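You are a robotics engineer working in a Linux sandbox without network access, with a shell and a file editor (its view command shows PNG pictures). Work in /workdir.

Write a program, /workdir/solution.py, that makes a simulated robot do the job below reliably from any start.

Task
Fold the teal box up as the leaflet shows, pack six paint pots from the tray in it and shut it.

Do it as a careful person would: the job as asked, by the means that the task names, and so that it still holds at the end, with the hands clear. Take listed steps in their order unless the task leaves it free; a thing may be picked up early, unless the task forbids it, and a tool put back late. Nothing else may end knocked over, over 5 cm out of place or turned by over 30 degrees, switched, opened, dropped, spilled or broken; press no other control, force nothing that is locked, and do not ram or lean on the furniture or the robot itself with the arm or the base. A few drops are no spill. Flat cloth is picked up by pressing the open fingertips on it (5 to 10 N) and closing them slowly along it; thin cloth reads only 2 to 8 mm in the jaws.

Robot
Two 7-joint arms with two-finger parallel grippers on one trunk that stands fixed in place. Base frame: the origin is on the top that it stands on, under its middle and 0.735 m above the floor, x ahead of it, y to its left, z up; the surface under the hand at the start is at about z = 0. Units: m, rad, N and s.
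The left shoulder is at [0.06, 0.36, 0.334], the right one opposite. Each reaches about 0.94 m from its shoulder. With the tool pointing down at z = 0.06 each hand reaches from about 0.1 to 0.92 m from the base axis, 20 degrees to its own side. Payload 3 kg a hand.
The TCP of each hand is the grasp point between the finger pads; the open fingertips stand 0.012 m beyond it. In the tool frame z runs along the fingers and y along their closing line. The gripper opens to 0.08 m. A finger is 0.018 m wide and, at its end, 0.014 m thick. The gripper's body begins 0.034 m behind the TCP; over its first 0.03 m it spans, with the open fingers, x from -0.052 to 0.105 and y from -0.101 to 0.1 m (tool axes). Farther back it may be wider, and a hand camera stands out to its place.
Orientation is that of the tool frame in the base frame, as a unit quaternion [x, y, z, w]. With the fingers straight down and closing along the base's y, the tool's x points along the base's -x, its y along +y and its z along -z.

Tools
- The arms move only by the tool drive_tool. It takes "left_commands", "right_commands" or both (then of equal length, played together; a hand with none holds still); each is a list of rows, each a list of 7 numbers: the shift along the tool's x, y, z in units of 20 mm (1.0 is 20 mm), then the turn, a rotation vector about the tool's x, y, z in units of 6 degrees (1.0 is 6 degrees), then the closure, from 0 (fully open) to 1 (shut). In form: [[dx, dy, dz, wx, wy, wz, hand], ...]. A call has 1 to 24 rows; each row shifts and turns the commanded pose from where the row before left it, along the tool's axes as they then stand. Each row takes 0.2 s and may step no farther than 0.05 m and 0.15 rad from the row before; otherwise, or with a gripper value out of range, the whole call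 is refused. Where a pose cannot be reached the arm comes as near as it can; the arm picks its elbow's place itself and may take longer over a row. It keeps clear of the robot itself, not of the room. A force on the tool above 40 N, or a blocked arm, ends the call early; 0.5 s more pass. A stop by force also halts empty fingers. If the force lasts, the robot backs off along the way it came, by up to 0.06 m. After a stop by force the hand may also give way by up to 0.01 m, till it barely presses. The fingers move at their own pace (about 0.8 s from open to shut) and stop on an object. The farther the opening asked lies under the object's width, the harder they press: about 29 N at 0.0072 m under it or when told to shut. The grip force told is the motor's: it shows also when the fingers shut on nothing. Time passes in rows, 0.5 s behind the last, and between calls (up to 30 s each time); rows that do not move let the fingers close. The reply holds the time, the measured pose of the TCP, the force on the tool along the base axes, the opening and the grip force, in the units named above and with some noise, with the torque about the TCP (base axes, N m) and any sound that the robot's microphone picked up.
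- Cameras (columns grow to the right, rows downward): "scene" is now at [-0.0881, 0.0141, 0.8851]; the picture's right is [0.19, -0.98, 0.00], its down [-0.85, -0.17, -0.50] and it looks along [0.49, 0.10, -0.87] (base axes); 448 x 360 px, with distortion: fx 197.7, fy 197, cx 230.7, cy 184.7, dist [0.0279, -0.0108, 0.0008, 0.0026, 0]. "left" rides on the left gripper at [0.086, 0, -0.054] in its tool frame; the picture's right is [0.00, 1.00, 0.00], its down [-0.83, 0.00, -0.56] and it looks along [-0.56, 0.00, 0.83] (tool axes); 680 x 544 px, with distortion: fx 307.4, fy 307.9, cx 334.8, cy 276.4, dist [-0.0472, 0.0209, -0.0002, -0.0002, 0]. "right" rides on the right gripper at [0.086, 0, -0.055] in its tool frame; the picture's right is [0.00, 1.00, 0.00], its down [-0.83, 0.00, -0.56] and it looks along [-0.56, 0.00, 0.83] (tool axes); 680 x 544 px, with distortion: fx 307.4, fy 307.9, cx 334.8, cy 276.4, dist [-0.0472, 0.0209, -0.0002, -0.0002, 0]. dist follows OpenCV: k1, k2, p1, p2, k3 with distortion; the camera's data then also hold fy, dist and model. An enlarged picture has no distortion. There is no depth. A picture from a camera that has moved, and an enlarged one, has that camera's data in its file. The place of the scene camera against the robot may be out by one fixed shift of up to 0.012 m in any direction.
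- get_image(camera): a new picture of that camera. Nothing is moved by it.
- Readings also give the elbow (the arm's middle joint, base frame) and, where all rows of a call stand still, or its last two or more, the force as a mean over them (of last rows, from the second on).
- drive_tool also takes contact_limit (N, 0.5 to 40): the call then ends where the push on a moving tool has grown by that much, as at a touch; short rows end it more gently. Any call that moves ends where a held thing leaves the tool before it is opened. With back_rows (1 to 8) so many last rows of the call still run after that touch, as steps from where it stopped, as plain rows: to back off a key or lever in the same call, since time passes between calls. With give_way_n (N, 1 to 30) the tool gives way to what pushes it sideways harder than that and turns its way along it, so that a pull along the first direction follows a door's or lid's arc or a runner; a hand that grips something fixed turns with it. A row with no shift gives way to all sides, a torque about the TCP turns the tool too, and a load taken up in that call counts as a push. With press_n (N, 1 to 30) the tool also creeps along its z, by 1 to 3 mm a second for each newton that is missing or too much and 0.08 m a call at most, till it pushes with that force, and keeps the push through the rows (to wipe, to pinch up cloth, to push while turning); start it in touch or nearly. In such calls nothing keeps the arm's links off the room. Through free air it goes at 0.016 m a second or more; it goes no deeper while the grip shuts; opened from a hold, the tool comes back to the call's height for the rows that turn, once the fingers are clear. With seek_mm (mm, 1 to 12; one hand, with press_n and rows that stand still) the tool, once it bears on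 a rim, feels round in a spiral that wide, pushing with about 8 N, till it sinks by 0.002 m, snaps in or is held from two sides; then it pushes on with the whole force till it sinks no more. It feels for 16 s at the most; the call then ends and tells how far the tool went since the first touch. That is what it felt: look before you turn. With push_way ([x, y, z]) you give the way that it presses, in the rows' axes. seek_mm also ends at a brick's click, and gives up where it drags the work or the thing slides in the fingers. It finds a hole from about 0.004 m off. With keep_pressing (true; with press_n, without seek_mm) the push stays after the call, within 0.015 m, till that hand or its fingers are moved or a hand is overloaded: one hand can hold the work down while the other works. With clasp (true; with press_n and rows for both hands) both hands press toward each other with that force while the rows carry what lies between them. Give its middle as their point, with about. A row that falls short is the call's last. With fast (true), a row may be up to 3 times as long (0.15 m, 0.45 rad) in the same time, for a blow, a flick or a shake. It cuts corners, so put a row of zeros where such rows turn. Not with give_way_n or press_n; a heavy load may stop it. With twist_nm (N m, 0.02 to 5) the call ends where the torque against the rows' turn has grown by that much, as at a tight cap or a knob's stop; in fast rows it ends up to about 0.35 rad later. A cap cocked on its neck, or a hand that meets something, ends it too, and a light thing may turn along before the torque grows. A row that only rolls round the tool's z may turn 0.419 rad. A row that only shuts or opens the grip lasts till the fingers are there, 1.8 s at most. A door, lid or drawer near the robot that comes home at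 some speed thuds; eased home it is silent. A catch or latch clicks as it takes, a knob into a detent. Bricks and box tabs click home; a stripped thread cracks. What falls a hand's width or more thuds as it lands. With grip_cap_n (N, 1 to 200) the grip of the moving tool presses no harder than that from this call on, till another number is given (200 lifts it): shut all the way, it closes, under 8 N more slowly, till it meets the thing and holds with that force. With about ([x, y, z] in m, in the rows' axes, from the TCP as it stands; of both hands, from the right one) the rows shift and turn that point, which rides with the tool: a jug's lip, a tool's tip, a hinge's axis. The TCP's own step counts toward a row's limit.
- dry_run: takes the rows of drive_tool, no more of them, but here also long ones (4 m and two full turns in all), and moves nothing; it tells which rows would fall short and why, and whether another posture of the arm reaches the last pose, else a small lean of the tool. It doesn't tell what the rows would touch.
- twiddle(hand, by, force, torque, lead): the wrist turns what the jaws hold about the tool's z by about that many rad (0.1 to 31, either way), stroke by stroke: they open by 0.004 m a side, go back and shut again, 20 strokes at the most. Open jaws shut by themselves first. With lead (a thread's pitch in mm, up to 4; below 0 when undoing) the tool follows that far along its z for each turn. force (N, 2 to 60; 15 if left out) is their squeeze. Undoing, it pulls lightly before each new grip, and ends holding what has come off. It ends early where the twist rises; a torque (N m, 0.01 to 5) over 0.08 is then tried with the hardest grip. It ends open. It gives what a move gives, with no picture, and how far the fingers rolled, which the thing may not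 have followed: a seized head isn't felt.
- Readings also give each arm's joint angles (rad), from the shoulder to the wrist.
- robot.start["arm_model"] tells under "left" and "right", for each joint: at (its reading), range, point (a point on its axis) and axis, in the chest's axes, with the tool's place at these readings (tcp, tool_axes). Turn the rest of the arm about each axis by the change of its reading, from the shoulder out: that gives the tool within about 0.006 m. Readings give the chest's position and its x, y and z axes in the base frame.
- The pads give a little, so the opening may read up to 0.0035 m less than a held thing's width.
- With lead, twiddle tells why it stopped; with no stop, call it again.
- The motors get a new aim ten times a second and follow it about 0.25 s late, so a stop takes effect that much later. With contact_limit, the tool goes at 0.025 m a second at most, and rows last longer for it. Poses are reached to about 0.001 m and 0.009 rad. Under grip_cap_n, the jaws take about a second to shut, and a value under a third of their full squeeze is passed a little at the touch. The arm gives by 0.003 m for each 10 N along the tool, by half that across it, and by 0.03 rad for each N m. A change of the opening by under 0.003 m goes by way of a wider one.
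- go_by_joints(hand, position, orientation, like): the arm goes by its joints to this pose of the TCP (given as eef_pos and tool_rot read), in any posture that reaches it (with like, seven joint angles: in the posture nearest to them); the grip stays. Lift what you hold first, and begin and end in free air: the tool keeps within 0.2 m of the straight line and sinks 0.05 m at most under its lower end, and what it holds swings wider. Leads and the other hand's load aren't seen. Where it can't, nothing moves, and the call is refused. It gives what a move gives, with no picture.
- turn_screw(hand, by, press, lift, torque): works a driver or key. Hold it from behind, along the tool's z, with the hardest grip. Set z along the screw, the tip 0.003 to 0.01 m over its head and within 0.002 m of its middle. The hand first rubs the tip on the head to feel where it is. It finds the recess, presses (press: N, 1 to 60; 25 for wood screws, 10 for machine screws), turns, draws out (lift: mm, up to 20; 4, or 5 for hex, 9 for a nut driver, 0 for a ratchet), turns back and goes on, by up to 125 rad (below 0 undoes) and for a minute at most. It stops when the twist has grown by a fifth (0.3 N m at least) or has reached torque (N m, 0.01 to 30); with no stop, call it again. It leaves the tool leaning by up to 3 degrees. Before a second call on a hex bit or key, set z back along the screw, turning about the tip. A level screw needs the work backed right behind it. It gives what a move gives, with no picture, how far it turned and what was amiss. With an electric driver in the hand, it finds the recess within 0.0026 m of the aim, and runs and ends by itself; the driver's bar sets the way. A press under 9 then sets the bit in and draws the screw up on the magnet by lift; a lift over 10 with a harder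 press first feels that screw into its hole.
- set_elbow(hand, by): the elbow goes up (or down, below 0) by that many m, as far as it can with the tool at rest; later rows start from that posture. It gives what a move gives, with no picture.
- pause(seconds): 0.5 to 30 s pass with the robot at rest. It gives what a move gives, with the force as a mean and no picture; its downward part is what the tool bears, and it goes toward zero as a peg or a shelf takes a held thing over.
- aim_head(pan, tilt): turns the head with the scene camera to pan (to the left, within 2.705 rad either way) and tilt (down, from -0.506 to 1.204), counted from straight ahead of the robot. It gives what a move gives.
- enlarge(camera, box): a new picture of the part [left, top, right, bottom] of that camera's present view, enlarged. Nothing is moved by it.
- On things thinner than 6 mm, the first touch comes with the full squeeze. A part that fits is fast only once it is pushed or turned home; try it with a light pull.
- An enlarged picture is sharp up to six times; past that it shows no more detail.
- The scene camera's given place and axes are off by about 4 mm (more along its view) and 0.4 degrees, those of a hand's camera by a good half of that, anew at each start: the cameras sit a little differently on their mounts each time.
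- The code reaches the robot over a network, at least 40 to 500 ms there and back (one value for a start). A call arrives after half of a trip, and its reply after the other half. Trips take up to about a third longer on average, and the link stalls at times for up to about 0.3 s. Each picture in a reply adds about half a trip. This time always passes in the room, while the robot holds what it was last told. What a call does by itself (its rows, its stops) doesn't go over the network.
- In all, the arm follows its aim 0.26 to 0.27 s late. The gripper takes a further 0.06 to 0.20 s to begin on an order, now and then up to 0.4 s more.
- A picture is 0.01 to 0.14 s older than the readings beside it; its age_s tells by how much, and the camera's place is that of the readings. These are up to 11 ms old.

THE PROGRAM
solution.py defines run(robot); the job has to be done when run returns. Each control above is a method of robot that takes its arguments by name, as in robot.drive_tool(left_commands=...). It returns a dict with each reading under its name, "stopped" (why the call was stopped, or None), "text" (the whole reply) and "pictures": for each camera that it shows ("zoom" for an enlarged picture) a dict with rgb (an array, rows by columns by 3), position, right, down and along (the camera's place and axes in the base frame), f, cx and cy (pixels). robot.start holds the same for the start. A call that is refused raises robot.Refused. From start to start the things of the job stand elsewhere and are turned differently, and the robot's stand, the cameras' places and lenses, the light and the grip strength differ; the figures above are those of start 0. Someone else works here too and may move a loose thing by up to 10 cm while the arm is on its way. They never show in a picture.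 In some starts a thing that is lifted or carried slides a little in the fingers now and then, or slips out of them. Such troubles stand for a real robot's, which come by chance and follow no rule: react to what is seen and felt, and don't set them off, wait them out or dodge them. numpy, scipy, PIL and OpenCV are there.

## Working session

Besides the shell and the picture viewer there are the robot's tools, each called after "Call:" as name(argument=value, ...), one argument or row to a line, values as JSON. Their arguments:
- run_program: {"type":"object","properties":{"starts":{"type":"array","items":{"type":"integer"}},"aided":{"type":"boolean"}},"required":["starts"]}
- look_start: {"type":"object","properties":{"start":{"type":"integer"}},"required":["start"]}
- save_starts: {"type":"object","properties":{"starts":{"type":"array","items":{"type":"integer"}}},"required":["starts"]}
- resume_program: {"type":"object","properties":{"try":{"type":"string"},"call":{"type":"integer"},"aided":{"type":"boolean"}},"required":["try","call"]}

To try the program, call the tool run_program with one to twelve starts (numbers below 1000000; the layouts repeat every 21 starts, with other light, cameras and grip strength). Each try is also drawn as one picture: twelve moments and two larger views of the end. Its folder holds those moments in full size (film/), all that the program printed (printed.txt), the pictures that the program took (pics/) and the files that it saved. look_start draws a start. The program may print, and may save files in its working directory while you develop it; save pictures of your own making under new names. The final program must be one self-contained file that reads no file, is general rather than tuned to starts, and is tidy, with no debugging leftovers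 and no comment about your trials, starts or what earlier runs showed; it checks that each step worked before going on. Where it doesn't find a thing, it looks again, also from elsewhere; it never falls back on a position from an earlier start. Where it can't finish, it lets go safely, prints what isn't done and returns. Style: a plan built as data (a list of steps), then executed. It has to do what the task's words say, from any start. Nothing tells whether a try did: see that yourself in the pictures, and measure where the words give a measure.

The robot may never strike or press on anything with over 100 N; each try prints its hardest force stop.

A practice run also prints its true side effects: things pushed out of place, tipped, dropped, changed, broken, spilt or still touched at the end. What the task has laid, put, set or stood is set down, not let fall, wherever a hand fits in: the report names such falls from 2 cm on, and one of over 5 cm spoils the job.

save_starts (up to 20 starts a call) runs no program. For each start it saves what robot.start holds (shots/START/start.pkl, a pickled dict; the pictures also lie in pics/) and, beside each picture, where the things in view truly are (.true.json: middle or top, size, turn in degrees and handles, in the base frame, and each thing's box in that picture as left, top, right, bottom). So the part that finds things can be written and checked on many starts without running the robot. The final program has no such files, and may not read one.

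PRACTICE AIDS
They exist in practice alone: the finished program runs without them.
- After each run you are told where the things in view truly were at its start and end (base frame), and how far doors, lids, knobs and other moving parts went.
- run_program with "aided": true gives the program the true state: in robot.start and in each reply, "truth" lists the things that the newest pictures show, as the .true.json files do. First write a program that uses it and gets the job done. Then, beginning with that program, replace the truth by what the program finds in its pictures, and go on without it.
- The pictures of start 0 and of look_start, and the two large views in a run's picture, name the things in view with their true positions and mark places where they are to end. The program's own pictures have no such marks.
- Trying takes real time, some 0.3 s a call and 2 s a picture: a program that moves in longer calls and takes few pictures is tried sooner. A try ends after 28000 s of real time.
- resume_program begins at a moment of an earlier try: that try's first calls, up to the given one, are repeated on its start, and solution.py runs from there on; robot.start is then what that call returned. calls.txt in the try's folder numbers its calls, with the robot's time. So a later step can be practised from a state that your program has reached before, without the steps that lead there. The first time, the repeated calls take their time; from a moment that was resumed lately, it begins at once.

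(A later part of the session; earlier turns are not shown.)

```bash
cd /workdir && cat src/80_job.py src/90_plan.py
```

```text
# ---------------------------------------------------------------- the job

HOLD_FORCE, DRAG_FORCE, LIGHT_FORCE, BRACE_FORCE = 25, 15, 15, 12
TRIES = 4
ARM_STIFFNESS = 2400                    # N/m
PRIED = 14                              # degrees from which a finger gets behind a panel
WORKBENCH = (0.18, -0.05, -130), (0.46, 0.34, 40)        # the range of places at which the box is worked on
BASE_AREA, FLAT_AREA = ((-68, -60), (68, 62)), ((-66, -170), (66, 258))


class Job:
    def __init__(self, robot):
        self.rig = Rig(robot)
        chest = np.array(robot.start["chest position"])
        self.arms = {hand: Arm(robot.start["arm_model"][hand], chest) for hand in HANDS}
        self.room = Room([arm.points[0] for arm in self.arms.values()])
        self.rng = np.random.default_rng(0)
        self.planner = Planner(self.arms, self.room, self.rng)
        self.box = None
        self.holding, self.hover = None, None       # the hand that holds the card down, and the height it came from
        self.way_back = []                          # to where a pot in the jaws was taken

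    def attempt(self, step):
        """Do a step; where it goes wrong, step back, look at everything anew and try again."""
        for tries in range(TRIES):
            self.planner.whim = 0.5 * tries
            try:
                if tries:
                    self.survey()
                getattr(self, step.action)(*step.args)
                return True
            except (Failed, self.rig.robot.Refused) as trouble:
                print(f"Trying to {step.title}: {trouble}")
        return False

    # ------------------------------------------------------------ getting the arms about

    def withdraw(self):
        """Let go of whatever the hands hold, a pot where it was taken, and bring both out of the way."""
        for hand in sorted(HANDS, key=lambda hand: hand == self.holding):
            if self.rig.squeezes(hand):
                if self.way_back:
                    self.rig.lift(hand, self.way_back[0].p[2])
                    self.rig.drive(hand, self.way_back[:1])
                    self.rig.drive(hand, self.way_back[1:], contact_limit=5)
                self.rig.grip(hand, min(self.rig.opening(hand) + 12, WIDE_OPEN), grip_cap_n=200)
            self.rig.lift(hand, 0.16 if self.box else PARKED[hand][2])
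        self.holding, self.way_back = None, []
        if not self.travel([(hand, self.planner.parked[hand], 0) for hand in HANDS]):
            raise Failed("the arms find no way back")

    def obstacles(self):
        return np.vstack([self.room.pot_points()] + ([self.box.raised_points()] if self.box else []))

    def routes(self, legs, direct):
        """Routes for a series of (hand, joints, gap), one arm moving at a time; None if one of them is blocked."""
        q, found = {hand: self.rig.joints(hand) for hand in HANDS}, []
        for hand, goal, gap in legs:
            if length(goal - q[hand]) < 0.02:
                continue
            route = self.planner.route(hand, q[hand], goal, q[OTHER[hand]], self.obstacles(),
                                       max(gap, self.rig.gap[hand]), direct)
            if route is None:
                return None
            found += [(hand, via) for via in route]
            q[hand] = goal
        return found

    def travel(self, legs):
        """Bring one arm or both to their postures, with the other out of the way first if need be."""
        asides = [[]] + [[(hand, self.planner.parked[hand], 0)] for hand in HANDS if not self.holding]
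        refusals = 0
        for aside, order in itertools.product([[]] + asides, itertools.permutations(legs)):
            moves = self.routes(aside + list(order), direct=not refusals) if refusals < 3 else None
            if moves is not None:
                if all(self.rig.swing(hand, self.arms[hand], q) for hand, q in moves):
                    return True
                refusals += 1
        return False

    def begin(self, *options):
        legs = [(option.hand, option.q[0], option.path.legs[0][0].gap) for option in options]
        idle = OTHER[options[0].hand]
        if len(options) == 1 and self.planner.berth(options[0], self.rig.joints(idle)) < 0.04:
            legs.insert(0, (idle, self.planner.parked[idle], 0))
        if not self.travel(legs):
            return False
        for option in options:
            gap = option.path.legs[0][0].gap
            if gap != self.rig.gap[option.hand]:
                self.rig.grip(option.hand, gap)
        return True

    def let_go(self):
        if self.holding:
            hand, self.holding = self.holding, None
            self.rig.lift(hand, self.hover)

    def better_place(self, works, holds=()):
        """The nearby place for the box at which a move is easiest."""
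        boxes = [self.box.moved(place) for place in self.rng.uniform(*WORKBENCH, (1000, 3))]
        boxes = sorted((box for box in boxes if self.room.card_distance(box.points()[::3]).min() > 0.012), key=self.box.gone)
        few = [[paths[i] for i in self.rng.permutation(len(paths))[:count]] for paths, count in ((works, 50), (holds, 250))]
        least, best = np.inf, None
        for box in boxes:
            effort = 4 * self.box.gone(box)
            if effort > least - 0.7:
                break
            cost = effort + next(self.planner.choices(box, *few), [np.inf])[0]
            if cost < least:
                least, best = cost, box.place
        if best is None:
            raise Failed("the arms reach it nowhere")
        return best

    def take_up(self, works, holds=(), force=HOLD_FORCE):
        """Have one hand hold the card and the other stand at the start of a path. Gives that hand and the path's legs."""
        for _, *options in self.planner.choices(self.box, works, holds):
            if self.begin(*options):
                self.check_unmoved()
                if holds:
                    down = options[0].path.legs[0]
                    self.holding, self.hover = options[0].hand, down[0].p[2] * MM
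                    self.follow(self.holding, down, rest=1)
                    self.rig.press(self.holding, force)
                return options[-1].hand, options[-1].path.legs
        return None

    def ready(self, works, holds, force=HOLD_FORCE):
        """Take up a move, with the box moved first if the arms cannot do it where it lies."""
        for attempt in range(3):
            if attempt:
                self.move_box(self.better_place(works, holds))
            taken = self.take_up(works, holds, force)
            if taken:
                return taken
        raise Failed("it is out of the arms' reach")

    def follow(self, hand, ways, **options):
        self.rig.drive(hand, self.box.placed(ways), **options)

    def check_unmoved(self):
        planned = self.box
        self.look()
        if self.box.gone(planned) > 0.015:
            raise Failed("the box is not where it was")

    def check_pinch(self, hand):
        if not CARD / 2 < self.rig.opening(hand) < 4 * CARD:
            raise Failed("the jaws do not hold the card")

    def check_fold(self, name, expected, least):
        self.let_go()
        self.box.folds[name] = expected
        self.look(name)
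        if self.box.folds[name] < least:
            raise Failed(f"the {name} stands at only {self.box.folds[name]:.0f} degrees")

    def calibrate(self):
        """Views of the blank from several sides show how each camera really sits on its mount."""
        for hand, closing in itertools.product(HANDS, (0, 90, 180, 270)):
            for _, option in self.planner.choices(self.box, view_paths(closing), hands=[hand]):
                if self.begin(option):
                    self.look()
                    break

    # ------------------------------------------------------------ moving the box

    def bring(self, *place):
        self.move_box(self.room.settle(self.box.moved(place)))

    def move_box(self, goal):
        for _ in range(16):
            if self.box.gone(self.box.moved(goal)) < 0.015:
                return
            boxes = [self.box.moved(place) for place in self.room.slide(self.box, goal)]
            if not any(move(boxes[:count]) for count in (None, 7, 4, 2) for move in (self.carry, self.drag)):
                raise Failed("neither hand can move the box")
            self.look()
        raise Failed("the box does not follow the hand")

    def drag(self, boxes):
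        gone = np.cumsum([a.gone(b) for a, b in zip(boxes, boxes[1:])])
        boxes = boxes[:2 + np.searchsorted(gone, 0.9 * gone[-1] / np.ceil(gone[-1] / 0.17))]
        taken = self.take_up(drag_paths(boxes, self.rng))
        if taken:
            hand, (down, along, leave) = taken
            self.follow(hand, down, rest=1)
            self.rig.press(hand, DRAG_FORCE)
            self.follow(hand, along, may_stop=True, press_n=DRAG_FORCE, push_way=self.rig.downward(hand))
            self.box = min(boxes, key=lambda box: length(box.world(down[-1].p) - self.rig.pose(hand)[0]))
            self.rig.lift(hand, leave[0].p[2] * MM)
        return taken

    def carry(self, boxes):
        paths = carry_paths(boxes)
        taken = paths and self.take_up(paths)
        if taken:
            self.lead(taken[0], *taken[1])
            self.box = boxes[-1]
        return taken

    def lead(self, hand, down, along, leave):
        """Pinch the card, take it along some ways and let it go."""
        self.follow(hand, down)
        self.rig.grip(hand, 0)
        self.check_pinch(hand)
        self.follow(hand, along, rest=1)
        self.check_pinch(hand)
        self.rig.grip(hand, leave[0].gap)
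        self.follow(hand, leave)

    # ------------------------------------------------------------ folding

    def skim(self, hand, ways):
        """Go down to just over the table, and correct the height by what the arm reads."""
        self.follow(hand, ways, rest=1)
        for _ in range(3):
            miss = ways[-1].p[2] * MM - self.rig.pose(hand)[0][2]
            if abs(miss) < 0.3 * MM:
                break
            self.rig.shift(hand, 0.8 * miss * UP, rest=1)

    def pry(self, name, area):
        holds = hold_paths(area, [{name: 35}, {name: 65}], self.rng)
        hand, (down, low, bite, lift, leave) = self.ready(pry_paths(name), holds)
        self.follow(hand, down, rest=1)
        self.skim(hand, low)
        self.follow(hand, bite, rest=2)
        self.follow(hand, lift + leave)
        self.check_fold(name, spring_back(55), PRIED)

    def fold_up(self, name, to, pry_area, sweep_area):
        if self.box.folds.get(name, 0) < PRIED:
            self.pry(name, pry_area)
        holds = hold_paths(sweep_area, [{name: a} for a in np.linspace(self.box.folds[name], to, 6)], self.rng)
        hand, (down, fold, back, leave) = self.ready(sweep_paths(self.box, name, to), holds)
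        self.follow(hand, down + fold, rest=2)
        self.follow(hand, back + leave)
        self.check_fold(name, spring_back(to), spring_back(to) - 10)

    def turn_ear(self, name):
        holds = hold_paths(FLAT_AREA, [{name: a} for a in range(0, 151, 30)], self.rng)
        hand, legs = self.ready(ear_paths(self.box, name), holds)
        self.lead(hand, *legs)
        self.check_fold(name, spring_back(EAR_TURN), 55)

    def raise_front(self):
        holds = hold_paths(((-50, 0), (50, 55)), [rolled(91, 10, 58)], self.rng)
        hand, (down, push, leave) = self.ready(front_paths(), holds)
        self.follow(hand, down + push, rest=2)
        self.follow(hand, leave)
        self.box.folds["inner wall"] = spring_back(65)
        self.check_fold("front wall", spring_back(91), 35)

    def roll_in(self):
        hand, (down, over, leave) = self.ready(roll_paths(), brace_paths(self.box), BRACE_FORCE)
        self.rig.heard = ""
        self.follow(hand, down + over)
        self.rig.bear(hand, [10] * 7 + [14] * 5, 26)
        self.rig.gap[self.holding] = 47
        for force in (18, 22, 26, 18, 22, 26):
            if "click" not in self.rig.heard:
                self.rig.press(self.holding, BRACE_FORCE)
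                self.seat_tabs(hand, force)
        self.rig.grip(hand, 36)
        self.rig.lift(hand, leave[0].p[2] * MM)
        if "click" not in self.rig.heard:
            raise Failed("the tabs did not click into their slots")
        self.box.folds.update({name: 90 for name in PANELS if "side" in name or "front" in name}, **rolled(90, 88, 92))
        self.check_fold("front wall", 90, 80)

    def seat_tabs(self, hand, force):
        """With the palm on the wall, the jaws squeeze the tabs over their slots and then open to let them drop in."""
        inward = self.box.axes[:, 1]
        ease = np.clip((self.rig.force(hand) @ inward + 5) / ARM_STIFFNESS, -3 * MM, 3 * MM)
        self.rig.bear(hand, [14] * 4 + [0] * 7, force, ease * inward, grip_cap_n=26)
        self.rig.bear(hand, [0] * 8, 30)
        self.rig.bear(hand, [0] * 12, None, -3 * MM * UP)
        self.rig.bear(hand, [20] * 10, 29, grip_cap_n=200)

    def clamp_ear(self, name):
        hand, (down, fold, leave) = self.ready(clamp_paths(name), hold_paths(BASE_AREA, AS_IT_IS, self.rng), LIGHT_FORCE)
        self.follow(hand, down + fold, rest=3)
        self.follow(hand, leave)
        self.check_fold(name, spring_back(170), 80)

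    def raise_lid(self):
        holds = hold_paths(((-65, RIM_Y), (65, RIM_Y)), AS_IT_IS, self.rng, RIM_HEIGHT)
        hand, legs = self.ready(raise_paths(), holds, LIGHT_FORCE)
        self.lead(hand, *legs)
        self.check_fold("back wall", 22, 12)

    # ------------------------------------------------------------ packing and shutting

    def pack(self, count):
        """Put pots into the box until so many are in it."""
        self.look_at_pots()
        for _ in range(POTS):
            packed = [self.box.local(pot) for pot in self.room.pots if self.box.holds(pot)]
            if len(packed) >= count:
                return
            self.pack_one(next_spot(packed, self.rng))
            self.look()
            self.look_at_pots()
        raise Failed("the pots do not stay in the box")

    def pack_one(self, spot):
        """Put a pot on a spot in the box. If no hand can, move a pot on the tray or else the box, so that one can."""
        goal, bearings = np.append(spot[:2], CARD + POT_HEIGHT), (spot[2], spot[2] + 180)
        loose = sorted((pot for pot in self.room.pots if not self.box.holds(pot)), key=lambda pot: length(pot - self.box.origin))
        if any(self.transfer(pot, goal, bearings) for pot in loose):
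            return
        handy = self.room.handy_spot(self.box.origin, loose[0])
        if length(handy - loose[0]) < 0.03:
            self.move_box(self.better_place(pot_paths(goal, goal, bearings)))
        elif not self.transfer(loose[0], self.box.local(handy), range(0, 360, 90), (0, -14, 14, -27, 27)):
            raise Failed("no pot is within reach")

    def transfer(self, pot, goal, *manner):
        choices = self.planner.choices(self.box, pot_paths(self.box.local(pot), goal, *manner), spare=pot)
        option = next((option for _, option in choices if self.begin(option)), None)
        if not option:
            return False
        hand, (down, across, settle, leave) = option.hand, option.path.legs
        down = self.box.placed(down + across[:1])
        self.check_unmoved()
        self.look_at_pots()
        shift = min((other - pot for other in self.room.pots), key=length)
        if length(shift) > 0.012:
            raise Failed("the pot is not where it was")
        hover, low, lifted = (way._replace(p=way.p + shift) for way in down)
        self.rig.drive(hand, [hover, low], rest=1)
        self.way_back = [way._replace(gap=0) for way in (lifted, low)]
        self.rig.grip(hand, 0)
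        for ways in ([lifted], self.box.placed(across[1:])):
            self.check_pot(hand)
            self.rig.drive(hand, [way._replace(gap=0) for way in ways])
        self.check_pot(hand)
        self.follow(hand, [settle[0]._replace(gap=0)], contact_limit=5)
        self.rig.grip(hand, POT_RELEASE)
        self.way_back = []
        self.follow(hand, leave)
        self.moved_pot(pot + shift, self.box.world(goal))
        return True

    def moved_pot(self, old, new):
        self.room.pots = sorted(self.room.pots, key=lambda pot: length(pot - old))[1:] + [new]

    def check_pot(self, hand):
        if abs(self.rig.opening(hand) - 2 * POT_RADIUS) > 6:
            raise Failed("the jaws do not hold the pot")

    def shut(self):
        hand, (down, over, tuck, shut, leave) = self.ready(shut_paths(self.box), steady_paths(self.rng), BRACE_FORCE)
        self.follow(hand, down + over)
        for way in tuck:
            self.follow(hand, [way])
        self.holding = None
        self.rig.shift(OTHER[hand], 0.012 * UP)
        self.rig.shift(OTHER[hand], -0.04 * self.rig.aim[OTHER[hand]][1][:, 2])
        self.follow(hand, shut, rest=1)
        self.rig.lift(hand, leave[0].p[2] * MM)
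        self.box.folds.update({"back wall": 90, "lid flap": 90})
        self.check_fold("lid", 90, 84)


# ---------------------------------------------------------------- the plan

Step = namedtuple("Step", "title action args", defaults=((),))

PLAN = [
    Step("find the box, the pots and the leaflet", "survey"),
    Step("bring the blank within reach of both hands", "bring", (0.30, 0.19, -15)),
    Step("measure the blank from several sides", "calibrate"),
    Step("fold up the left side", "fold_up", ("left side", 142, ((-55, -35), (30, 35)), ((-20, -62), (65, 62)))),
    Step("fold up the right side", "fold_up", ("right side", 142, ((-30, -35), (55, 35)), ((-60, -62), (20, 62)))),
    Step("turn in the left front ear", "turn_ear", ("left front ear",)),
    Step("turn in the right front ear", "turn_ear", ("right front ear",)),
    Step("bring the back ears and the front within reach", "bring", (0.355, 0.20, -2)),
    Step("turn in the left back ear", "turn_ear", ("left back ear",)),
    Step("turn in the right back ear", "turn_ear", ("right back ear",)),
    Step("lift the edge of the inner wall", "pry", ("inner wall", ((-40, -40), (40, 120)))),
    Step("raise the front wall", "raise_front"),
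    Step("roll the inner wall over the ears and click its tabs in", "roll_in"),
    Step("bring the lid within reach", "bring", (0.225, 0.095, -42)),
    Step("fold up the right wing", "fold_up", ("right lid wing", 170, *[((-60, 150), (20, 250))] * 2)),
    Step("fold up the left wing", "fold_up", ("left lid wing", 170, *[((-20, 150), (60, 250))] * 2)),
    Step("fold up the flap", "fold_up", ("lid flap", 115, *[((-45, 135), (45, 225))] * 2)),
    Step("bring the box between the arms", "bring", (0.37, 0.12, -2)),
    Step("crease the left back ear", "clamp_ear", ("left back ear",)),
    Step("crease the right back ear", "clamp_ear", ("right back ear",)),
    Step("raise the back wall", "raise_lid"),
    *(Step(f"pack pot {count}", "pack", (count,)) for count in range(1, POTS + 1)),
    Step("shut the lid", "shut"),
]
```

```bash
cd /workdir && cat dev/harness.py dev/mk.py dev/go.sh dev/lg.sh dev/full.py dev/env.py; ls runs | tail -30; ls -la runs/067_start27 | head -30
```

```text
# ---- dev harness
import pickle,os,time,traceback
np.set_printoptions(suppress=True,precision=3,linewidth=200)
MOM=False; _LOG=None; T0=time.time()
def log(*a):
    global _LOG
    if _LOG is None: _LOG=open('log.txt','w')
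    print(*a,file=_LOG,flush=True)
SHORT={n:''.join(w[0] for w in n.split()).upper() for n in PANELS}; SHORT.update({'lid':'LID','lid flap':'FLAP'})
class Spy:
    def __init__(s,robot,start): s.r=robot; s.start=start; s.Refused=robot.Refused; s.n=N0; s.job=None
    def __getattr__(s,name):
        def call(**kw):
            s.n+=1; j=s.job
            try: r=getattr(s.r,name)(**kw)
            except s.Refused as e:
                pickle.dump((s.n,name,kw,str(e)),open('rec.pkl','ab')); log(s.n,'REFUSED',name,e); s.n-=1; raise
            pickle.dump((s.n,name,kw,{k:v for k,v in r.items() if k!='pictures'}),open('rec.pkl','ab'))
            if name in('drive_tool','go_by_joints') and j and j.box:
                h=kw.get('hand') or ('left' if 'left_commands' in kw else 'right'); B=j.box.axes
                f=lambda h:np.round(np.array(r.get(h+'_mean force',r[h+'_force']))@B,1)
                ex=[l for l in r['text'].split('\n') if not l.startswith(('time','left_','right_','chest','head','left joints','right joints','stops so'))]
                if name=='go_by_joints': log('%d t%.0f %s swing dq=%.2f'%(s.n,r['time'],h[0],abs(np.array(r[h+'_joint angles'])-kw['like']).max()),*ex)
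                else: log('%d t%.0f %s'%(s.n,r['time'],h[0]),np.round(j.box.local(np.array(r[h+'_eef_pos'])),1),'F',f(h),'M',np.round(np.array(r.get(h+'_mean moment',r[h+'_moment']))@B,2) if MOM else '','o%.1f'%(r[h+'_opening']*1000),'h%.0f'%f(OTHER[h])[2],*ex)
            return r
        return call
def project_(p,P):
    d=np.asarray(P,float)-p['position']; z=d@p['along']
    return np.array([p['cx']+p['f']*(d@p['right'])/z,p['cy']+p['f']*(d@p['down'])/z])
class TruthJob(Job):
    def __init__(s,robot):
        st=dict(robot.start)
        if 'arm_model' not in st: st['arm_model']=MODEL
        if 'left_eef_pos' not in st: st.update(robot.pause(seconds=0.5))
        s.spy=Spy(robot,st); super().__init__(s.spy); s.spy.job=s
        s.box=None
        if STATE: s.box=Box(*STATE['place'],STATE['folds']); s.room.leaflet=np.array(STATE['leaflet']); s.room.tray=np.array(STATE['tray']); s.room.pots=[np.array(p) for p in STATE['pots']]; s.sp=s.spy.get_image(camera='scene')['pictures']['scene']
        else: fill_room(s.room,st['truth']); s.eat(st); s.sp=st['pictures']['scene']
    def eat(s,r):
        out=[]; T=r.get('truth') or []
        for t in T:
            if t['name']=='teal box': s.box=Box(*t['centre'][:2],t['yaw'],s.box.folds if s.box else {}); s.tilt=t['tilt']; out.append('')
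        for t in T:
            if t['name'][9:] in PANELS and 'now' in t:
                n=t['name'][9:]; a=t['now'] if abs(t['now'])>1.5 else 0
                if abs(a-s.shown.get(n,0))>1.2: out.append('%s=%.0f'%(SHORT[n],a)); s.shown[n]=a
                s.box.folds[n]=a
        if out and out[0]=='':
            F=s.box.frames(); A=[np.zeros(3)]; B=[s.box.origin]
            for n,t in {t['name'][9:]:t for t in T if 'pivot' in t and t['name'][9:] in PANELS}.items():
                h=PANELS[n].hinge*((109.25/84,1,1) if 'ear' in n else 1); a=F[n][0]@h+F[n][1]
                if length((s.box.world(a)-t['pivot'])[:2])<0.004: A.append(a); B.append(t['pivot'])
            p0=s.box.place
            s.box=s.box.moved(optimize.least_squares(lambda p:np.r_[(Box(*p).world(A)-B)[:,:2].ravel()/MM,p[2]-p0[2]],p0,x_scale=[MM,MM,1]).x)
            out[0]='@%s%s'%(np.round(s.box.place*(1000,1000,1)),' tilt%d'%s.tilt if s.tilt else '')
        for t in T:
            if t['name']=='paint pot':
                p=np.r_[t['centre'][:2],t['foot_top_z'][1]]; s.moved_pot(p,p)
                if t['tilt']>3: out.append('POT TILT %s %s'%(t['centre'],t['tilt']))
        if out and out!=[s.last]: log('    T',*out)
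        s.last=out[0] if out else s.last
    shown={}; cams=HANDS; last=None
    npics=0
    def zoom(s,P,margin=0.04):
        uv=project_(s.sp,P); c=(uv.max(1)+uv.min(1))/2; w=max(np.ptp(uv[0])/2,np.ptp(uv[1])/1.6)+margin*230; w=max(w,38); c=np.clip(c,(w,.8*w),(448-w,360-.8*w))
        return s.spy.enlarge(camera='scene',box=[int(c[0]-w),int(c[1]-w*0.8),int(c[0]+w),int(c[1]+w*0.8)])
    def note(s,kind,rs,args=()):
        before=(s.box.place.copy(),dict(s.box.folds)); T=[t for r in rs for t in r.get('truth') or []]; s.eat({'truth':T})
        pickle.dump(dict(kind=kind,args=args,call=s.spy.n,pics=list(range(s.npics,s.npics+len(rs))),now={k:v for k,v in s.rig.now.items() if k not in('pictures','truth')},before=before,place=s.box.place,folds=dict(s.box.folds),truth=T,pots=list(s.room.pots),step=s.step),open('looks.pkl','ab')); s.npics+=len(rs)
    step=-1
    def look(s,*a): s.note('box',[s.spy.get_image(camera=c) for c in s.cams]+[s.zoom(s.box.points())],a)
    def begin(s,*options):
        for o in options:
            w=o.path.legs[:2][-1][0]; R=w.R
            log('  opt %s c%.2f p%s cam%.0f lean%s gap%d'%(o.hand[0],o.cost,np.round(w.p[:2]),bearing(R[:,0]),np.round(np.degrees(-R[:2,2])),w.gap))
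        return super().begin(*options)
    def mark(s,tag):
        log('==',tag,'call',s.spy.n,'real %.0f cpu %.0f'%(time.time()-T0,time.process_time()))
        with open('states.txt','a') as f: print(repr((s.spy.n,dict(place=s.box.place.tolist(),folds={k:float(v) for k,v in s.box.folds.items()},leaflet=s.room.leaflet.tolist(),tray=s.room.tray.tolist(),pots=[p.tolist() for p in s.room.pots]))),file=f)
    def survey(s):
        box=s.box
        if s.step==0: s.box=None
        s.withdraw(); s.box=box
        if s.step==0: s.rig.take(s.spy.aim_head(pan=0.3,tilt=1.1))
        r=s.spy.get_image(camera='scene'); s.sp=r['pictures']['scene']; pots=list(s.room.pots); tray=s.room.tray
        if sum(t['name']=='paint pot' for t in r['truth'])==6:
            fill_room(s.room,r['truth'])
            if s.step>20: s.room.tray=tray
        elif s.step==0: log('!! pots unseen')
        L=s.room.leaflet
        s.note('survey',[r,s.zoom(np.array([(-0.15,-0.1,0),(0.55,0.55,0),(-0.15,0.55,0),(0.55,-0.1,0)]),0),s.zoom(np.r_[L[:2],0]+np.array([(x,y,z) for x in(-.21,.21) for y,z in((0,0),(.14,.265))])@turn(UP,L[2]).T,0.03),s.zoom(np.r_[s.room.tray[:2],0][None],0.2)])
    def steps(s,a,b=None):
        for s.step,st in list(enumerate(PLAN))[a:b]:
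            assert s.attempt(st); s.mark('%d %s'%(s.step,st.title))
    def look_at_pots(s):
        s.note('pots',[s.zoom(np.r_[s.room.tray[:2],0][None],0.2)])
        log('   pots',np.round(s.box.local(np.array(s.room.pots))[:,:2]).tolist())
    def park(s): s.let_go(); assert s.travel([(h,s.planner.parked[h],0) for h in HANDS])
_print=print
def print(*a,**k):
    if not k: log('!!',*a)
    _print(*a,**k)
def run(robot):
    try: main(TruthJob(robot))
    except Exception: log(traceback.format_exc()[-500:])
# usage: mk.py exp.py [runprefix call]
import sys,glob,pickle,os
os.chdir('/workdir')
s=''.join(open(f).read() for f in sorted(glob.glob('src/*.py')))
state=None; n0=0
if len(sys.argv)>2:
    n0=int(sys.argv[3]); S=dict(eval(l) for l in open(glob.glob('runs/'+sys.argv[2]+'*')[0]+'/states.txt')); state=S[min(S,key=lambda k:abs(k-n0))]
s+='\nMODEL=%r\nSTATE=%r\nN0=%d\n'%(pickle.load(open('shots/0/start.pkl','rb'))['arm_model'],state,n0)
s+=open('dev/truthroom.py').read()+open('dev/harness.py').read()+open(sys.argv[1]).read()
open('solution.py','w').write(s)
#!/bin/bash
# go.sh START [run call]: mock, then build; a failed mock leaves a program that does nothing
cd /workdir; set -o pipefail
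if python3 dev/mock.py dev/x.py "$@" 2>&1 | tail -${T:-8}; then python3 dev/mk.py dev/x.py $2 $3; else echo 'def run(robot): pass' > solution.py; fi; date +%T
#!/bin/bash
cd /workdir; d=$(ls -d runs/${1}* | tail -1); echo $d $(date +%T); cat $d/log.txt | grep -v 'swing dq=0.0[0-9]$' | grep -v '^ *[~^]*$' | grep -v '^ *T$' | sed "s/  */ /g; s/\[ /[/g; s/ \]/]/g; s/'//g; s/\. / /g; s/\.\]/]/g" | cut -c1-260
def main(j):
    globals()['TRIES']=3
    j.steps(0); j.withdraw(); j.look()
import sys,glob,pickle,time,json,os
os.chdir('/workdir')
for f in sorted(glob.glob('/workdir/src/*.py')): exec(compile(open(f).read(),f,'exec'))
np.set_printoptions(suppress=True,precision=3,linewidth=200)
def start(i): return pickle.load(open(f'shots/{i}/start.pkl','rb'))
def things(i):
    T=[]
    for c in ('scene','left','right'):
        for t in json.load(open(f'shots/{i}/pics/000_{c}.true.json'))['things']:
            if 'centre' in t and not any(u['name']==t['name'] and u['centre']==t['centre'] for u in T): T.append(t)
    return T
exec(open('dev/truthroom.py').read())
def world(i):
    s=start(i); arms={h:Arm(s['arm_model'][h],np.array([0,0,0.334])) for h in HANDS}
    room=Room([a.points[0] for a in arms.values()]); T=things(i); fill_room(room,T)
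    t=[t for t in T if t['name']=='teal box'][0]
    return Planner(arms,room,np.random.default_rng(0)),Box(*t['centre'][:2],t['yaw'])
def recs(run):
    fh=open(glob.glob('runs/'+run+'*')[0]+'/rec.pkl','rb'); R={}
    while 1:
        try: n,name,kw,r=pickle.load(fh); R[n]=(name,kw,r)
        except EOFError: return R
051_start11
052_start11
053_start11
054_start11
055_start11
056_start11
057_start11
058_start11
059_start11
060_start11
061_start11
062_start11
063_start11
064_start11
065_start0
065_start13
065_start14
065_start8
066_start13
066_start8
067_start21
067_start22
067_start23
067_start26
067_start27
067_start33
067_start34
067_start35
067_start37
067_start8
total 5256
drwxr-xr-x  4 agent agent    4096 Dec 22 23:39 .
drwxr-xr-x 81 agent agent    4096 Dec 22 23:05 ..
-rw-r--r--  1 agent agent   16760 Jan  1  1970 calls.txt
drwxr-xr-x  2 agent agent    4096 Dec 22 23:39 film
-rw-r--r--  1 agent agent 1123346 Jan  1  1970 film.png
-rw-r--r--  1 agent agent   34443 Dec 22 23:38 log.txt
-rw-r--r--  1 agent agent 1084724 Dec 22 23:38 looks.pkl
drwxr-xr-x  2 agent agent   20480 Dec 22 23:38 pics
-rw-r--r--  1 agent agent     433 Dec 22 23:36 printed.txt
-rw-r--r--  1 agent agent 2952215 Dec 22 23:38 rec.pkl
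-rw-r--r--  1 agent agent   82760 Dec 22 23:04 solution.py
-rw-r--r--  1 agent agent   18366 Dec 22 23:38 states.txt
```

```bash
cd /workdir && for s in 27 8 26 34; do echo "#### $s"; dev/lg.sh 067_start$s | awk '/^== 10 /{f=1} f{print} /^== 12 |^!! Trying to roll/{if(f)exit}' | grep -v '^ opt' | head -44; done
```

```text
#### 27
== 10 lift the edge of the inner wall call 302 real 915 cpu 33
307 t474 l [88.8 36.7 119.9] F [-0.1 0.2 0.3] M o79.9 h0
 T @[325 148 -2] 
311 t476 l [89.3 37.4 37.9] F [0.2 0 -0.1] M o79.9 h0
312 t478 l [89.3 37.1 31] F [2.1 1.1 13.4] M o79.0 h0
313 t483 r [0.5 -79.1 90.7] F [0.6 -1.1 1.9] M o0.1 h23
314 t485 r [-0.1 -46.3 84] F [0.6 -3.2 1.6] M o0.1 h24
315 t488 r [-0.2 -160.3 125.7] F [0.2 -0.5 -0.5] M o0.1 h23
316 t489 l [87.1 38.1 110.6] F [-0.7 0.3 1.2] M o80.1 h0
 T @[324 149 -3] IW=22 RS=66 FW=48
== 11 raise the front wall call 319 real 972 cpu 34
321 t493 l swing dq=0.10
324 t501 r [-0.3 -203.7 122.8] F [-0.1 0 -0.2] M o36.2 h-0
 T @[324 149 -3] LS=67
328 t505 l [0.5 91.8 56.3] F [-1.6 3.2 11.3] M o41.1 h-0
329 t506 l [0.4 91.9 56] F [-0.4 3.4 11.8] M o41.1 h0
330 t512 r [0.3 -82.6 88] F [-0.5 -4.6 1.7] M o35.3 h12
331 t518 r [0.8 -71 34.6] F [-0.1 -1.4 17.1] M o16.7 h11
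332 t521 r [1.2 -71.6 28.8] F [-2.7 -4.8 23.6] M o16.4 h12
333 t522 l [1.1 93.7 54.9] F [0.3 7.6 13.2] M o44.5 h23
334 t525 r [1.4 -74.4 23] F [-0 -6.8 17.8] M o9.4 h13
335 t527 r [1.4 -74.4 22.2] F [-1.4 -13 28.6] M o9.4 h12
336 t530 r [1.4 -74.2 21] F [-2.7 -11.7 29.7] M o9.4 h11 heard: click, click
337 t533 r [1.4 -73.2 19.6] F [-3.6 -10 28.3] M o19.9 h11
338 t535 r [1.4 -73.2 19.6] F [-4.4 -11.3 30] M o36.3 h12
339 t536 r [0.5 -72.7 86.4] F [-0.3 -0.5 0] M o36.3 h12
340 t537 l [-0.3 89.6 91.9] F [-0 0.1 0] M o46.8 h-0
 T @[325 144 -3] WT=89 IW=91 FW=89 LFE=90 RFE=90 LBE=66 RBE=65
== 12 roll the inner wall over the ears and click its tabs in call 343 real 1071 cpu 35
#### 8
== 10 lift the edge of the inner wall call 309 real 946 cpu 32
 T @[356 201 -2] 
317 t489 l [75.2 45.6 32.9] F [0.9 0.4 -0.6] M o79.7 h0
318 t491 l [75.2 45.5 26.2] F [1.4 1.1 13.4] M o78.4 h0
319 t496 r [-14.6 -76.3 91.3] F [0 -1.1 2.9] M o0.0 h24
320 t498 r [-14.6 -45.2 84.4] F [0.6 -4 4.1] M o0.0 h24
321 t501 r [-14.7 -157.2 125.9] F [0.1 -0.1 1.1] M o0.0 h26
322 t502 l [73.9 45.5 106.2] F [-0.4 -0.2 0.4] M o79.8 h1
 T @[356 201 -2] IW=29 RS=70 FW=47
== 11 raise the front wall call 325 real 996 cpu 34
329 t510 r [0.4 -203.3 122.1] F [-0 0 0] M o35.8 h-0
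 T @[356 202 -2] LS=70
333 t514 l [0.6 91.8 55.1] F [-0.5 1.9 7.6] M o41.0 h-1
334 t516 l [0.4 91.5 54.2] F [-0.2 2.1 9.1] M o40.2 h-0
335 t521 r [-0.1 -82.3 87.4] F [0.1 -3 1.3] M o35.4 h11
336 t526 r [0.4 -69.8 34.2] F [-0.1 1.5 12] M o15.1 h12
337 t529 r [1.3 -70.5 22.2] F [-1.7 -5.3 20.9] M o14.6 h12
338 t531 l [0.9 92.7 55] F [-0.9 6 13.4] M o45.1 h25
339 t534 r [1.4 -73.1 21.8] F [-0.5 -6.3 19] M o8.8 h13
340 t536 r [1.3 -72.9 21.7] F [-3.3 -14 29.4] M o8.8 h12
341 t539 r [1 -73.1 21.7] F [0 -1.2 0.7] M o8.8 h5 stopped in row 12 (right hand): the force on the tool passed its limit at 43 N (the readings are from after the stop); the commanded pose is now the measured one
342 t542 r [1.4 -69.6 21.2] F [-4.9 -3.4 24] M o20.0 h5
343 t544 l [1.1 94 56] F [0.8 1.8 8.7] M o46.2 h29
344 t546 r [1.8 -70.6 21.6] F [-4 -2.6 22] M o14.6 h11
345 t549 r [1.9 -70.8 21.7] F [-5.5 -6.6 29.8] M o14.1 h11
346 t552 r [2.2 -70.9 21.7] F [-6.4 -8.3 35.5] M o13.8 h10
347 t554 r [2.3 -69.9 21.5] F [-3.9 -4.1 29.1] M o19.6 h11
348 t556 l [1.1 95 54.3] F [-0.4 3.5 11.5] M o45.6 h28
349 t560 r [2.4 -71.5 21.7] F [-2.4 -5.8 26] M o12.5 h11
350 t562 r [3.1 -73.8 21.6] F [-5 -10.2 30.2] M o9.2 h11 stopped in row 8 (right hand): the force on the tool passed its limit at 40 N (the readings are from after the stop); the commanded pose is now the measured one
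351 t565 r [2.9 -73.8 21.7] F [-2.1 -4.4 7.1] M o9.2 h5
352 t568 r [3 -71.5 19.8] F [-4.2 -7.5 24.8] M o20.3 h4 heard: click, click
353 t569 r [3.1 -71.6 19.8] F [-4.5 -8 27.5] M o36.1 h4
354 t570 r [3.6 -73.1 85.2] F [-0.4 -0.8 0.3] M o36.1 h5
355 t571 l [1.8 95.1 95.3] F [-0.3 -0.2 0.5] M o47.5 h-0
 T @[357 201 -2] WT=87 IW=92 FW=90 RFE=90 LFE=90 RBE=68 LBE=68
== 12 roll the inner wall over the ears and click its tabs in call 358 real 1145 cpu 34
#### 26
== 10 lift the edge of the inner wall call 381 real 1186 cpu 42
 T @[371 47 27] 
388 t597 l [83.1 20.1 39.3] F [0.9 0.3 1] M o79.5 h0
389 t598 l [83.3 20.5 32.1] F [0.1 1.5 12.6] M o79.0 h0
390 t603 r [-14.5 -80.6 88.8] F [0.2 -0.7 2.6] M o0.0 h25
391 t605 r [-14.8 -49.5 82.1] F [-1.1 -5.5 2.6] M o0.0 h25
392 t608 r [-14.7 -162.5 123.4] F [0.3 0.2 0.5] M o0.0 h24
393 t609 l [81 21.6 110.5] F [-0.5 -0.2 -1.2] M o79.8 h2
 T @[370 47 27] RS=67 FW=48
== 11 raise the front wall call 396 real 1222 cpu 43
401 t621 r [-0 -202.7 122.6] F [0 0.2 -0.1] M o36.1 h0
 T @[370 47 27] 
405 t626 l [0.2 91.7 56] F [3.1 3.7 9.7] M o41.0 h0
406 t627 l [0.1 91.7 56] F [2.8 3.5 11.1] M o41.1 h0
407 t632 r [0.2 -83.2 88.4] F [-2.2 -6.1 2.9] M o35.6 h11
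408 t637 r [1 -70 38.9] F [-8.9 0.9 26.5] M o17.6 h11
409 t640 r [1.2 -70.4 38.9] F [-6.1 0.9 26] M o17.6 h11
410 t642 l [-0.3 93.6 54.5] F [1.6 8 12.4] M o44.3 h26
411 t645 r [1.4 -70.4 38.9] F [-4.8 -2.8 18.9] M o17.5 h12
412 t647 r [1.5 -70.2 38.8] F [-8.1 -3.4 28.9] M o17.4 h12
413 t650 r [2.3 -70.2 37.2] F [-6.6 -4.1 32.8] M o17.5 h12
414 t652 r [1.6 -72.7 20.4] F [-5.7 -7.5 22.1] M o22.8 h10
415 t654 l [-0.2 92.7 53.4] F [1.4 4.2 11.7] M o45.7 h29
416 t657 r [1.9 -73 20.4] F [-3.3 -5.3 20.9] M o22.6 h12
417 t659 r [2.4 -73.1 20.1] F [-7.4 -5.6 29.2] M o22.0 h11
418 t662 r [2.7 -74.3 20.9] F [-0.6 -2.9 2.5] M o20.5 h5 stopped in row 12 (right hand): the force on the tool passed its limit at 41 N (the readings are from after the stop); the commanded pose is now the measured one
419 t664 r [3.9 -74.6 21.1] F [-8.5 -6.9 27.1] M o20.2 h5
420 t666 l [-0.3 93.1 54.2] F [0.9 1.5 9.6] M o46.3 h28
421 t669 r [4.2 -74.2 21.1] F [-4.9 -4.9 21.6] M o18.8 h11
422 t671 r [4.7 -74.2 21.2] F [-6.4 -5 29.4] M o18.7 h12
423 t674 r [5 -74.5 21] F [-9.7 -5.8 38.3] M o18.0 h11
424 t677 r [5.2 -74.4 21] F [-7.7 -5.1 29.5] M o19.2 h11
425 t678 l [-0.3 93.5 53.9] F [0.7 2.2 11.3] M o46.2 h29
426 t681 r [5.5 -74.4 21.1] F [-2.6 -1.9 18] M o18.2 h11
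427 t684 r [5.6 -74.4 21.1] F [-5.4 -3.9 28.9] M o18.0 h11
428 t687 r [6.1 -74.7 21] F [-7 -3.1 37.9] M o17.4 h11
429 t690 r [6.3 -74.7 20.9] F [-4.7 -3 30.1] M o20.0 h11
430 t691 l [-0.3 93.2 53.8] F [0.9 3.4 11.8] M o45.9 h30
431 t694 r [6.3 -74.6 21.1] F [-1.1 -4.3 20.4] M o17.6 h11
432 t696 r [6.4 -74.7 21.1] F [-5 -6.2 29.7] M o17.2 h11
433 t700 r [7 -74.9 21.6] F [-5.6 -4.7 13.5] M o16.3 h5 stopped in row 12 (right hand): the force on the tool passed its limit at 40 N (the readings are from after the stop); the commanded pose is now the measured one
434 t703 r [7.6 -73.5 20.8] F [-9.4 -2.4 24.6] M o20.3 h4
435 t704 l [0.1 93.7 54.4] F [0.8 0.4 9.4] M o46.6 h28
436 t707 r [8.1 -73.6 20.8] F [-6.8 -6.6 26.8] M o19.4 h11
#### 34
== 10 lift the edge of the inner wall call 320 real 995 cpu 43
 T @[340 205 -6] 
329 t510 l [-16.7 77.8 31.1] F [0.4 0.1 0.1] M o80.2 h-1
330 t511 l [-16.4 78.1 24.2] F [-1.4 2 12.7] M o78.5 h0
331 t516 r [-15 -79.5 91] F [-0.1 -1.2 3] M o0.2 h24
332 t518 r [-15.4 -46.7 83.9] F [0.3 -2.9 1.9] M o0.2 h25
333 t521 r [-14.7 -158.2 124] F [0.2 0.2 0.2] M o0.2 h24
334 t522 l [-14.8 76.7 105.7] F [0.3 0 0.9] M o80.1 h-0
 T @[340 205 -6] IW=25 FW=48 LS=67
== 11 raise the front wall call 337 real 1048 cpu 45
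340 t534 r swing dq=0.12
341 t535 r [0 -203 122.1] F [-0.1 -0.1 -0.2] M o35.9 h0
 T @[340 205 -6] RS=67
345 t539 l [0.3 91.6 55.7] F [-1 2.2 8.8] M o41.0 h-1
346 t540 l [0 91.6 55] F [0.2 2.4 9.9] M o40.6 h0
347 t546 r [0.3 -83.3 87.4] F [1.4 -6.1 1.6] M o34.8 h12
348 t551 r [0.6 -68.9 37.3] F [-1.5 -1.2 19.9] M o19.6 h12
349 t554 r [0.7 -69 37.2] F [-2.6 -4 25.7] M o19.3 h12
350 t556 l [0.4 93.4 53.8] F [-1.6 6.8 14] M o43.7 h28
351 t558 r [0.7 -69.2 37.2] F [-1 -1.4 18.4] M o18.9 h12
352 t561 r [0.7 -69.2 37.2] F [-3 -6.6 29.1] M o18.9 h13
353 t564 r [0.8 -69 37.1] F [-4 -8.9 36.6] M o18.8 h14
354 t566 r [0.1 -72.3 21.6] F [-4.6 -11.8 23.4] M o25.2 h12
355 t568 l [0.4 92.3 53.5] F [0.2 2.8 11.8] M o45.7 h28
356 t570 r [0.4 -73 21.5] F [-3.7 -5.3 21.1] M o23.2 h13
357 t572 r [0.4 -73.1 21.4] F [-5.5 -9.9 29.9] M o22.7 h13
358 t576 r [0.6 -73.2 21.4] F [-6.8 -9.6 35.1] M o22.2 h12
359 t578 r [0.9 -73 20.1] F [-3.9 -6.7 28.8] M o23.1 h13
360 t579 l [0.5 92.6 53.5] F [0.3 3.1 11.2] M o46.0 h30
361 t582 r [1 -73.3 20.1] F [-1 -5.8 26] M o22.5 h11
362 t584 r [1.2 -73.5 20.1] F [-3.6 -7.1 29.5] M o22.1 h12
363 t588 r [1.2 -73.6 20.1] F [-6.2 -10.4 37.1] M o22.2 h13
364 t590 r [1.3 -73.5 20.1] F [-3.3 -6.9 29.2] M o22.2 h12
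365 t591 l [0.6 92.4 53.2] F [-0.3 3 12.3] M o45.7 h29
366 t594 r [1.3 -73.8 20.2] F [1.5 1.9 17.5] M o21.6 h13
367 t597 r [1.4 -73.9 20.2] F [-1.3 -3.1 29.3] M o21.2 h13
368 t600 r [1.5 -74 20.2] F [-1.6 -6.3 36] M o21.2 h13
369 t602 r [1.7 -74 20.3] F [-2 -3 29.6] M o21.3 h13
370 t603 l [0.6 92.6 53.3] F [0.6 2.4 12.1] M o45.7 h29
371 t606 r [1.8 -74.2 20.4] F [-1.7 -1.9 21.7] M o21.1 h12
372 t609 r [1.9 -74.3 20.4] F [-1.4 -7.3 29.5] M o20.7 h13
373 t612 r [2 -74.3 20.4] F [-3.7 -10.4 37.7] M o20.4 h14
374 t614 r [2.1 -74.4 20.5] F [-1.1 -7.2 29.1] M o20.4 h13
375 t615 l [0.6 92.7 53.2] F [0.3 3.1 12.5] M o45.7 h29
```

```bash
cd /workdir && for s in 33 37 21 35; do echo "#### $s"; dev/lg.sh 067_start$s | awk '/^== 11 /{f=1} f{print} /^== 12 |^!! Trying to roll/{if(f)exit}' | grep -v '^ opt' | head -19 | cut -c1-200; done; for s in 26 34 37; do echo "### $s after"; dev/lg.sh 067_start$s | awk '/^!! Trying to roll/{f++} f==1{print}' | grep ' T ' | head -3; done; ls runs/067_start34/film
```

```text
#### 33
== 11 raise the front wall call 388 real 1288 cpu 69
392 t743 r [-0.1 -203.1 121.7] F [-0.1 0.2 0.2] M o35.9 h0
 T @[347 206 -5] LS=67
396 t748 l [0.9 91.5 56.6] F [-0.5 1.9 8.9] M o40.6 h-1
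397 t749 l [0.7 91.9 55.7] F [-0.2 2.4 10.6] M o40.6 h-0
398 t755 r [0.1 -82.2 87.9] F [-1.3 -4.8 3.2] M o35.3 h10
399 t759 r [-0.2 -65.9 42.6] F [-1.6 -3.9 0.1] M o26.4 h9 stopped in row 17 (right hand): the held thing left the tool; the commanded pose is now the measured one
!! Trying to roll the inner wall over the ears and click its tabs in: stopped in row 17 (right hand): the held thing left the tool; the commanded pose is now the measured one
#### 37
== 11 raise the front wall call 353 real 1153 cpu 57
358 t569 r [0.1 -202.7 122.4] F [-0 -0.1 0.1] M o35.9 h-0
 T @[358 203 -1] LS=70 RS=69
362 t574 l [0.3 92 55.6] F [-0.4 1.3 9] M o41.3 h0
363 t575 l [0.4 92.1 54.9] F [-1.2 2.6 10] M o41.5 h-0
364 t581 r [0.6 -83.6 87] F [0 -5.2 1] M o35.3 h12
365 t586 r [-0.1 -70.4 32] F [1.1 2.6 6.2] M o16.2 h12
366 t589 r [0.9 -71.3 22.1] F [-1.6 -6 23.3] M o14.8 h12
367 t591 l [1 93.3 54.9] F [-1.6 6.5 12.9] M o44.7 h25
368 t594 r [0.5 -73.2 21.9] F [0.1 -4.3 18.4] M o11.1 h13
369 t596 r [0.7 -73.5 21.9] F [-4.1 -13.8 29.3] M o8.9 h13
370 t600 r [0.6 -73.7 21.6] F [-0.6 -3.6 1.7] M o8.9 h6 stopped in row 12 (right hand): the force on the tool passed its limit at 40 N (the readings are from after the stop); the commanded pose is now
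371 t602 r [0.6 -71.1 21.2] F [-5.4 -3.8 24.1] M o20.2 h5
372 t604 l [1.3 94.2 55.5] F [-0.6 2.5 7.9] M o45.8 h29
373 t607 r [0.8 -71.6 21.8] F [-4.6 -2.8 22.1] M o14.6 h11
374 t610 r [1.2 -72.7 21.8] F [-5.7 -8.6 29.4] M o12.7 h11
375 t613 r [1.4 -74.4 21.7] F [-1.6 -3.1 3.2] M o9.2 h4 stopped in row 12 (right hand): the force on the tool passed its limit at 42 N (the readings are from after the stop); the commanded pose is now
376 t616 r [1.7 -71 21.4] F [-4.5 -5.3 24.1] M o19.9 h4
377 t617 l [1.5 95.1 54.9] F [1.5 0.4 9.6] M o46.9 h28
#### 21
== 11 raise the front wall call 301 real 933 cpu 59
305 t480 r [-0.2 -203.2 121.9] F [0.1 -0 -0.1] M o35.8 h-0
 T @[352 199 -0] RS=68
309 t484 l [0.4 92 55.7] F [-0.2 1.8 7.6] M o41.2 h-1
310 t486 l [0.4 92 54.4] F [-0.9 2.2 10] M o40.3 h-0
311 t491 r [-0.3 -82.4 87.6] F [0 -4.8 3] M o35.4 h12
312 t497 r [-0.1 -72.9 28.6] F [0.4 1.9 0.6] M o14.0 h13 stopped in row 21 (right hand): the held thing left the tool; the commanded pose is now the measured one
!! Trying to roll the inner wall over the ears and click its tabs in: stopped in row 21 (right hand): the held thing left the tool; the commanded pose is now the measured one
#### 35
== 11 raise the front wall call 286 real 877 cpu 30
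290 t508 r [0.1 -202.4 122.3] F [-0.2 0 0.2] M o36.0 h-0
 T @[352 201 -2] RS=68
294 t513 l [0.2 91.5 55.9] F [-1 1.2 7.5] M o40.9 h-0
295 t514 l [0.4 91.6 54.8] F [-1.4 2.1 9.7] M o40.4 h-0
296 t520 r [0.3 -82 87.9] F [-0.8 -4.4 2.4] M o35.0 h12
297 t525 r [-0.1 -71.9 30.2] F [0.4 -0.9 0.9] M o12.7 h12 stopped in row 21 (right hand): the held thing left the tool; the commanded pose is now the measured one
!! Trying to roll the inner wall over the ears and click its tabs in: stopped in row 21 (right hand): the held thing left the tool; the commanded pose is now the measured one
### 26 after
 T @[375 42 28] RBE=64
 T @[375 42 28] LBE=63 WT=49 IW=54 LS=75 RS=75
### 34 after
 T @[340 195 -5] LBE=64 RBE=64
 T @[340 195 -6] WT=53 IW=48 RS=75
### 37 after
 T @[360 204 -1] LBE=66 RBE=67
 T @[360 204 -1] WT=40 IW=67 LS=76 RS=77
00_0s.png
01_20s.png
02_63s.png
03_86s.png
04_113s.png
05_175s.png
06_226s.png
07_330s.png
08_410s.png
09_507s.png
10_674s.png
11_702s.png
```

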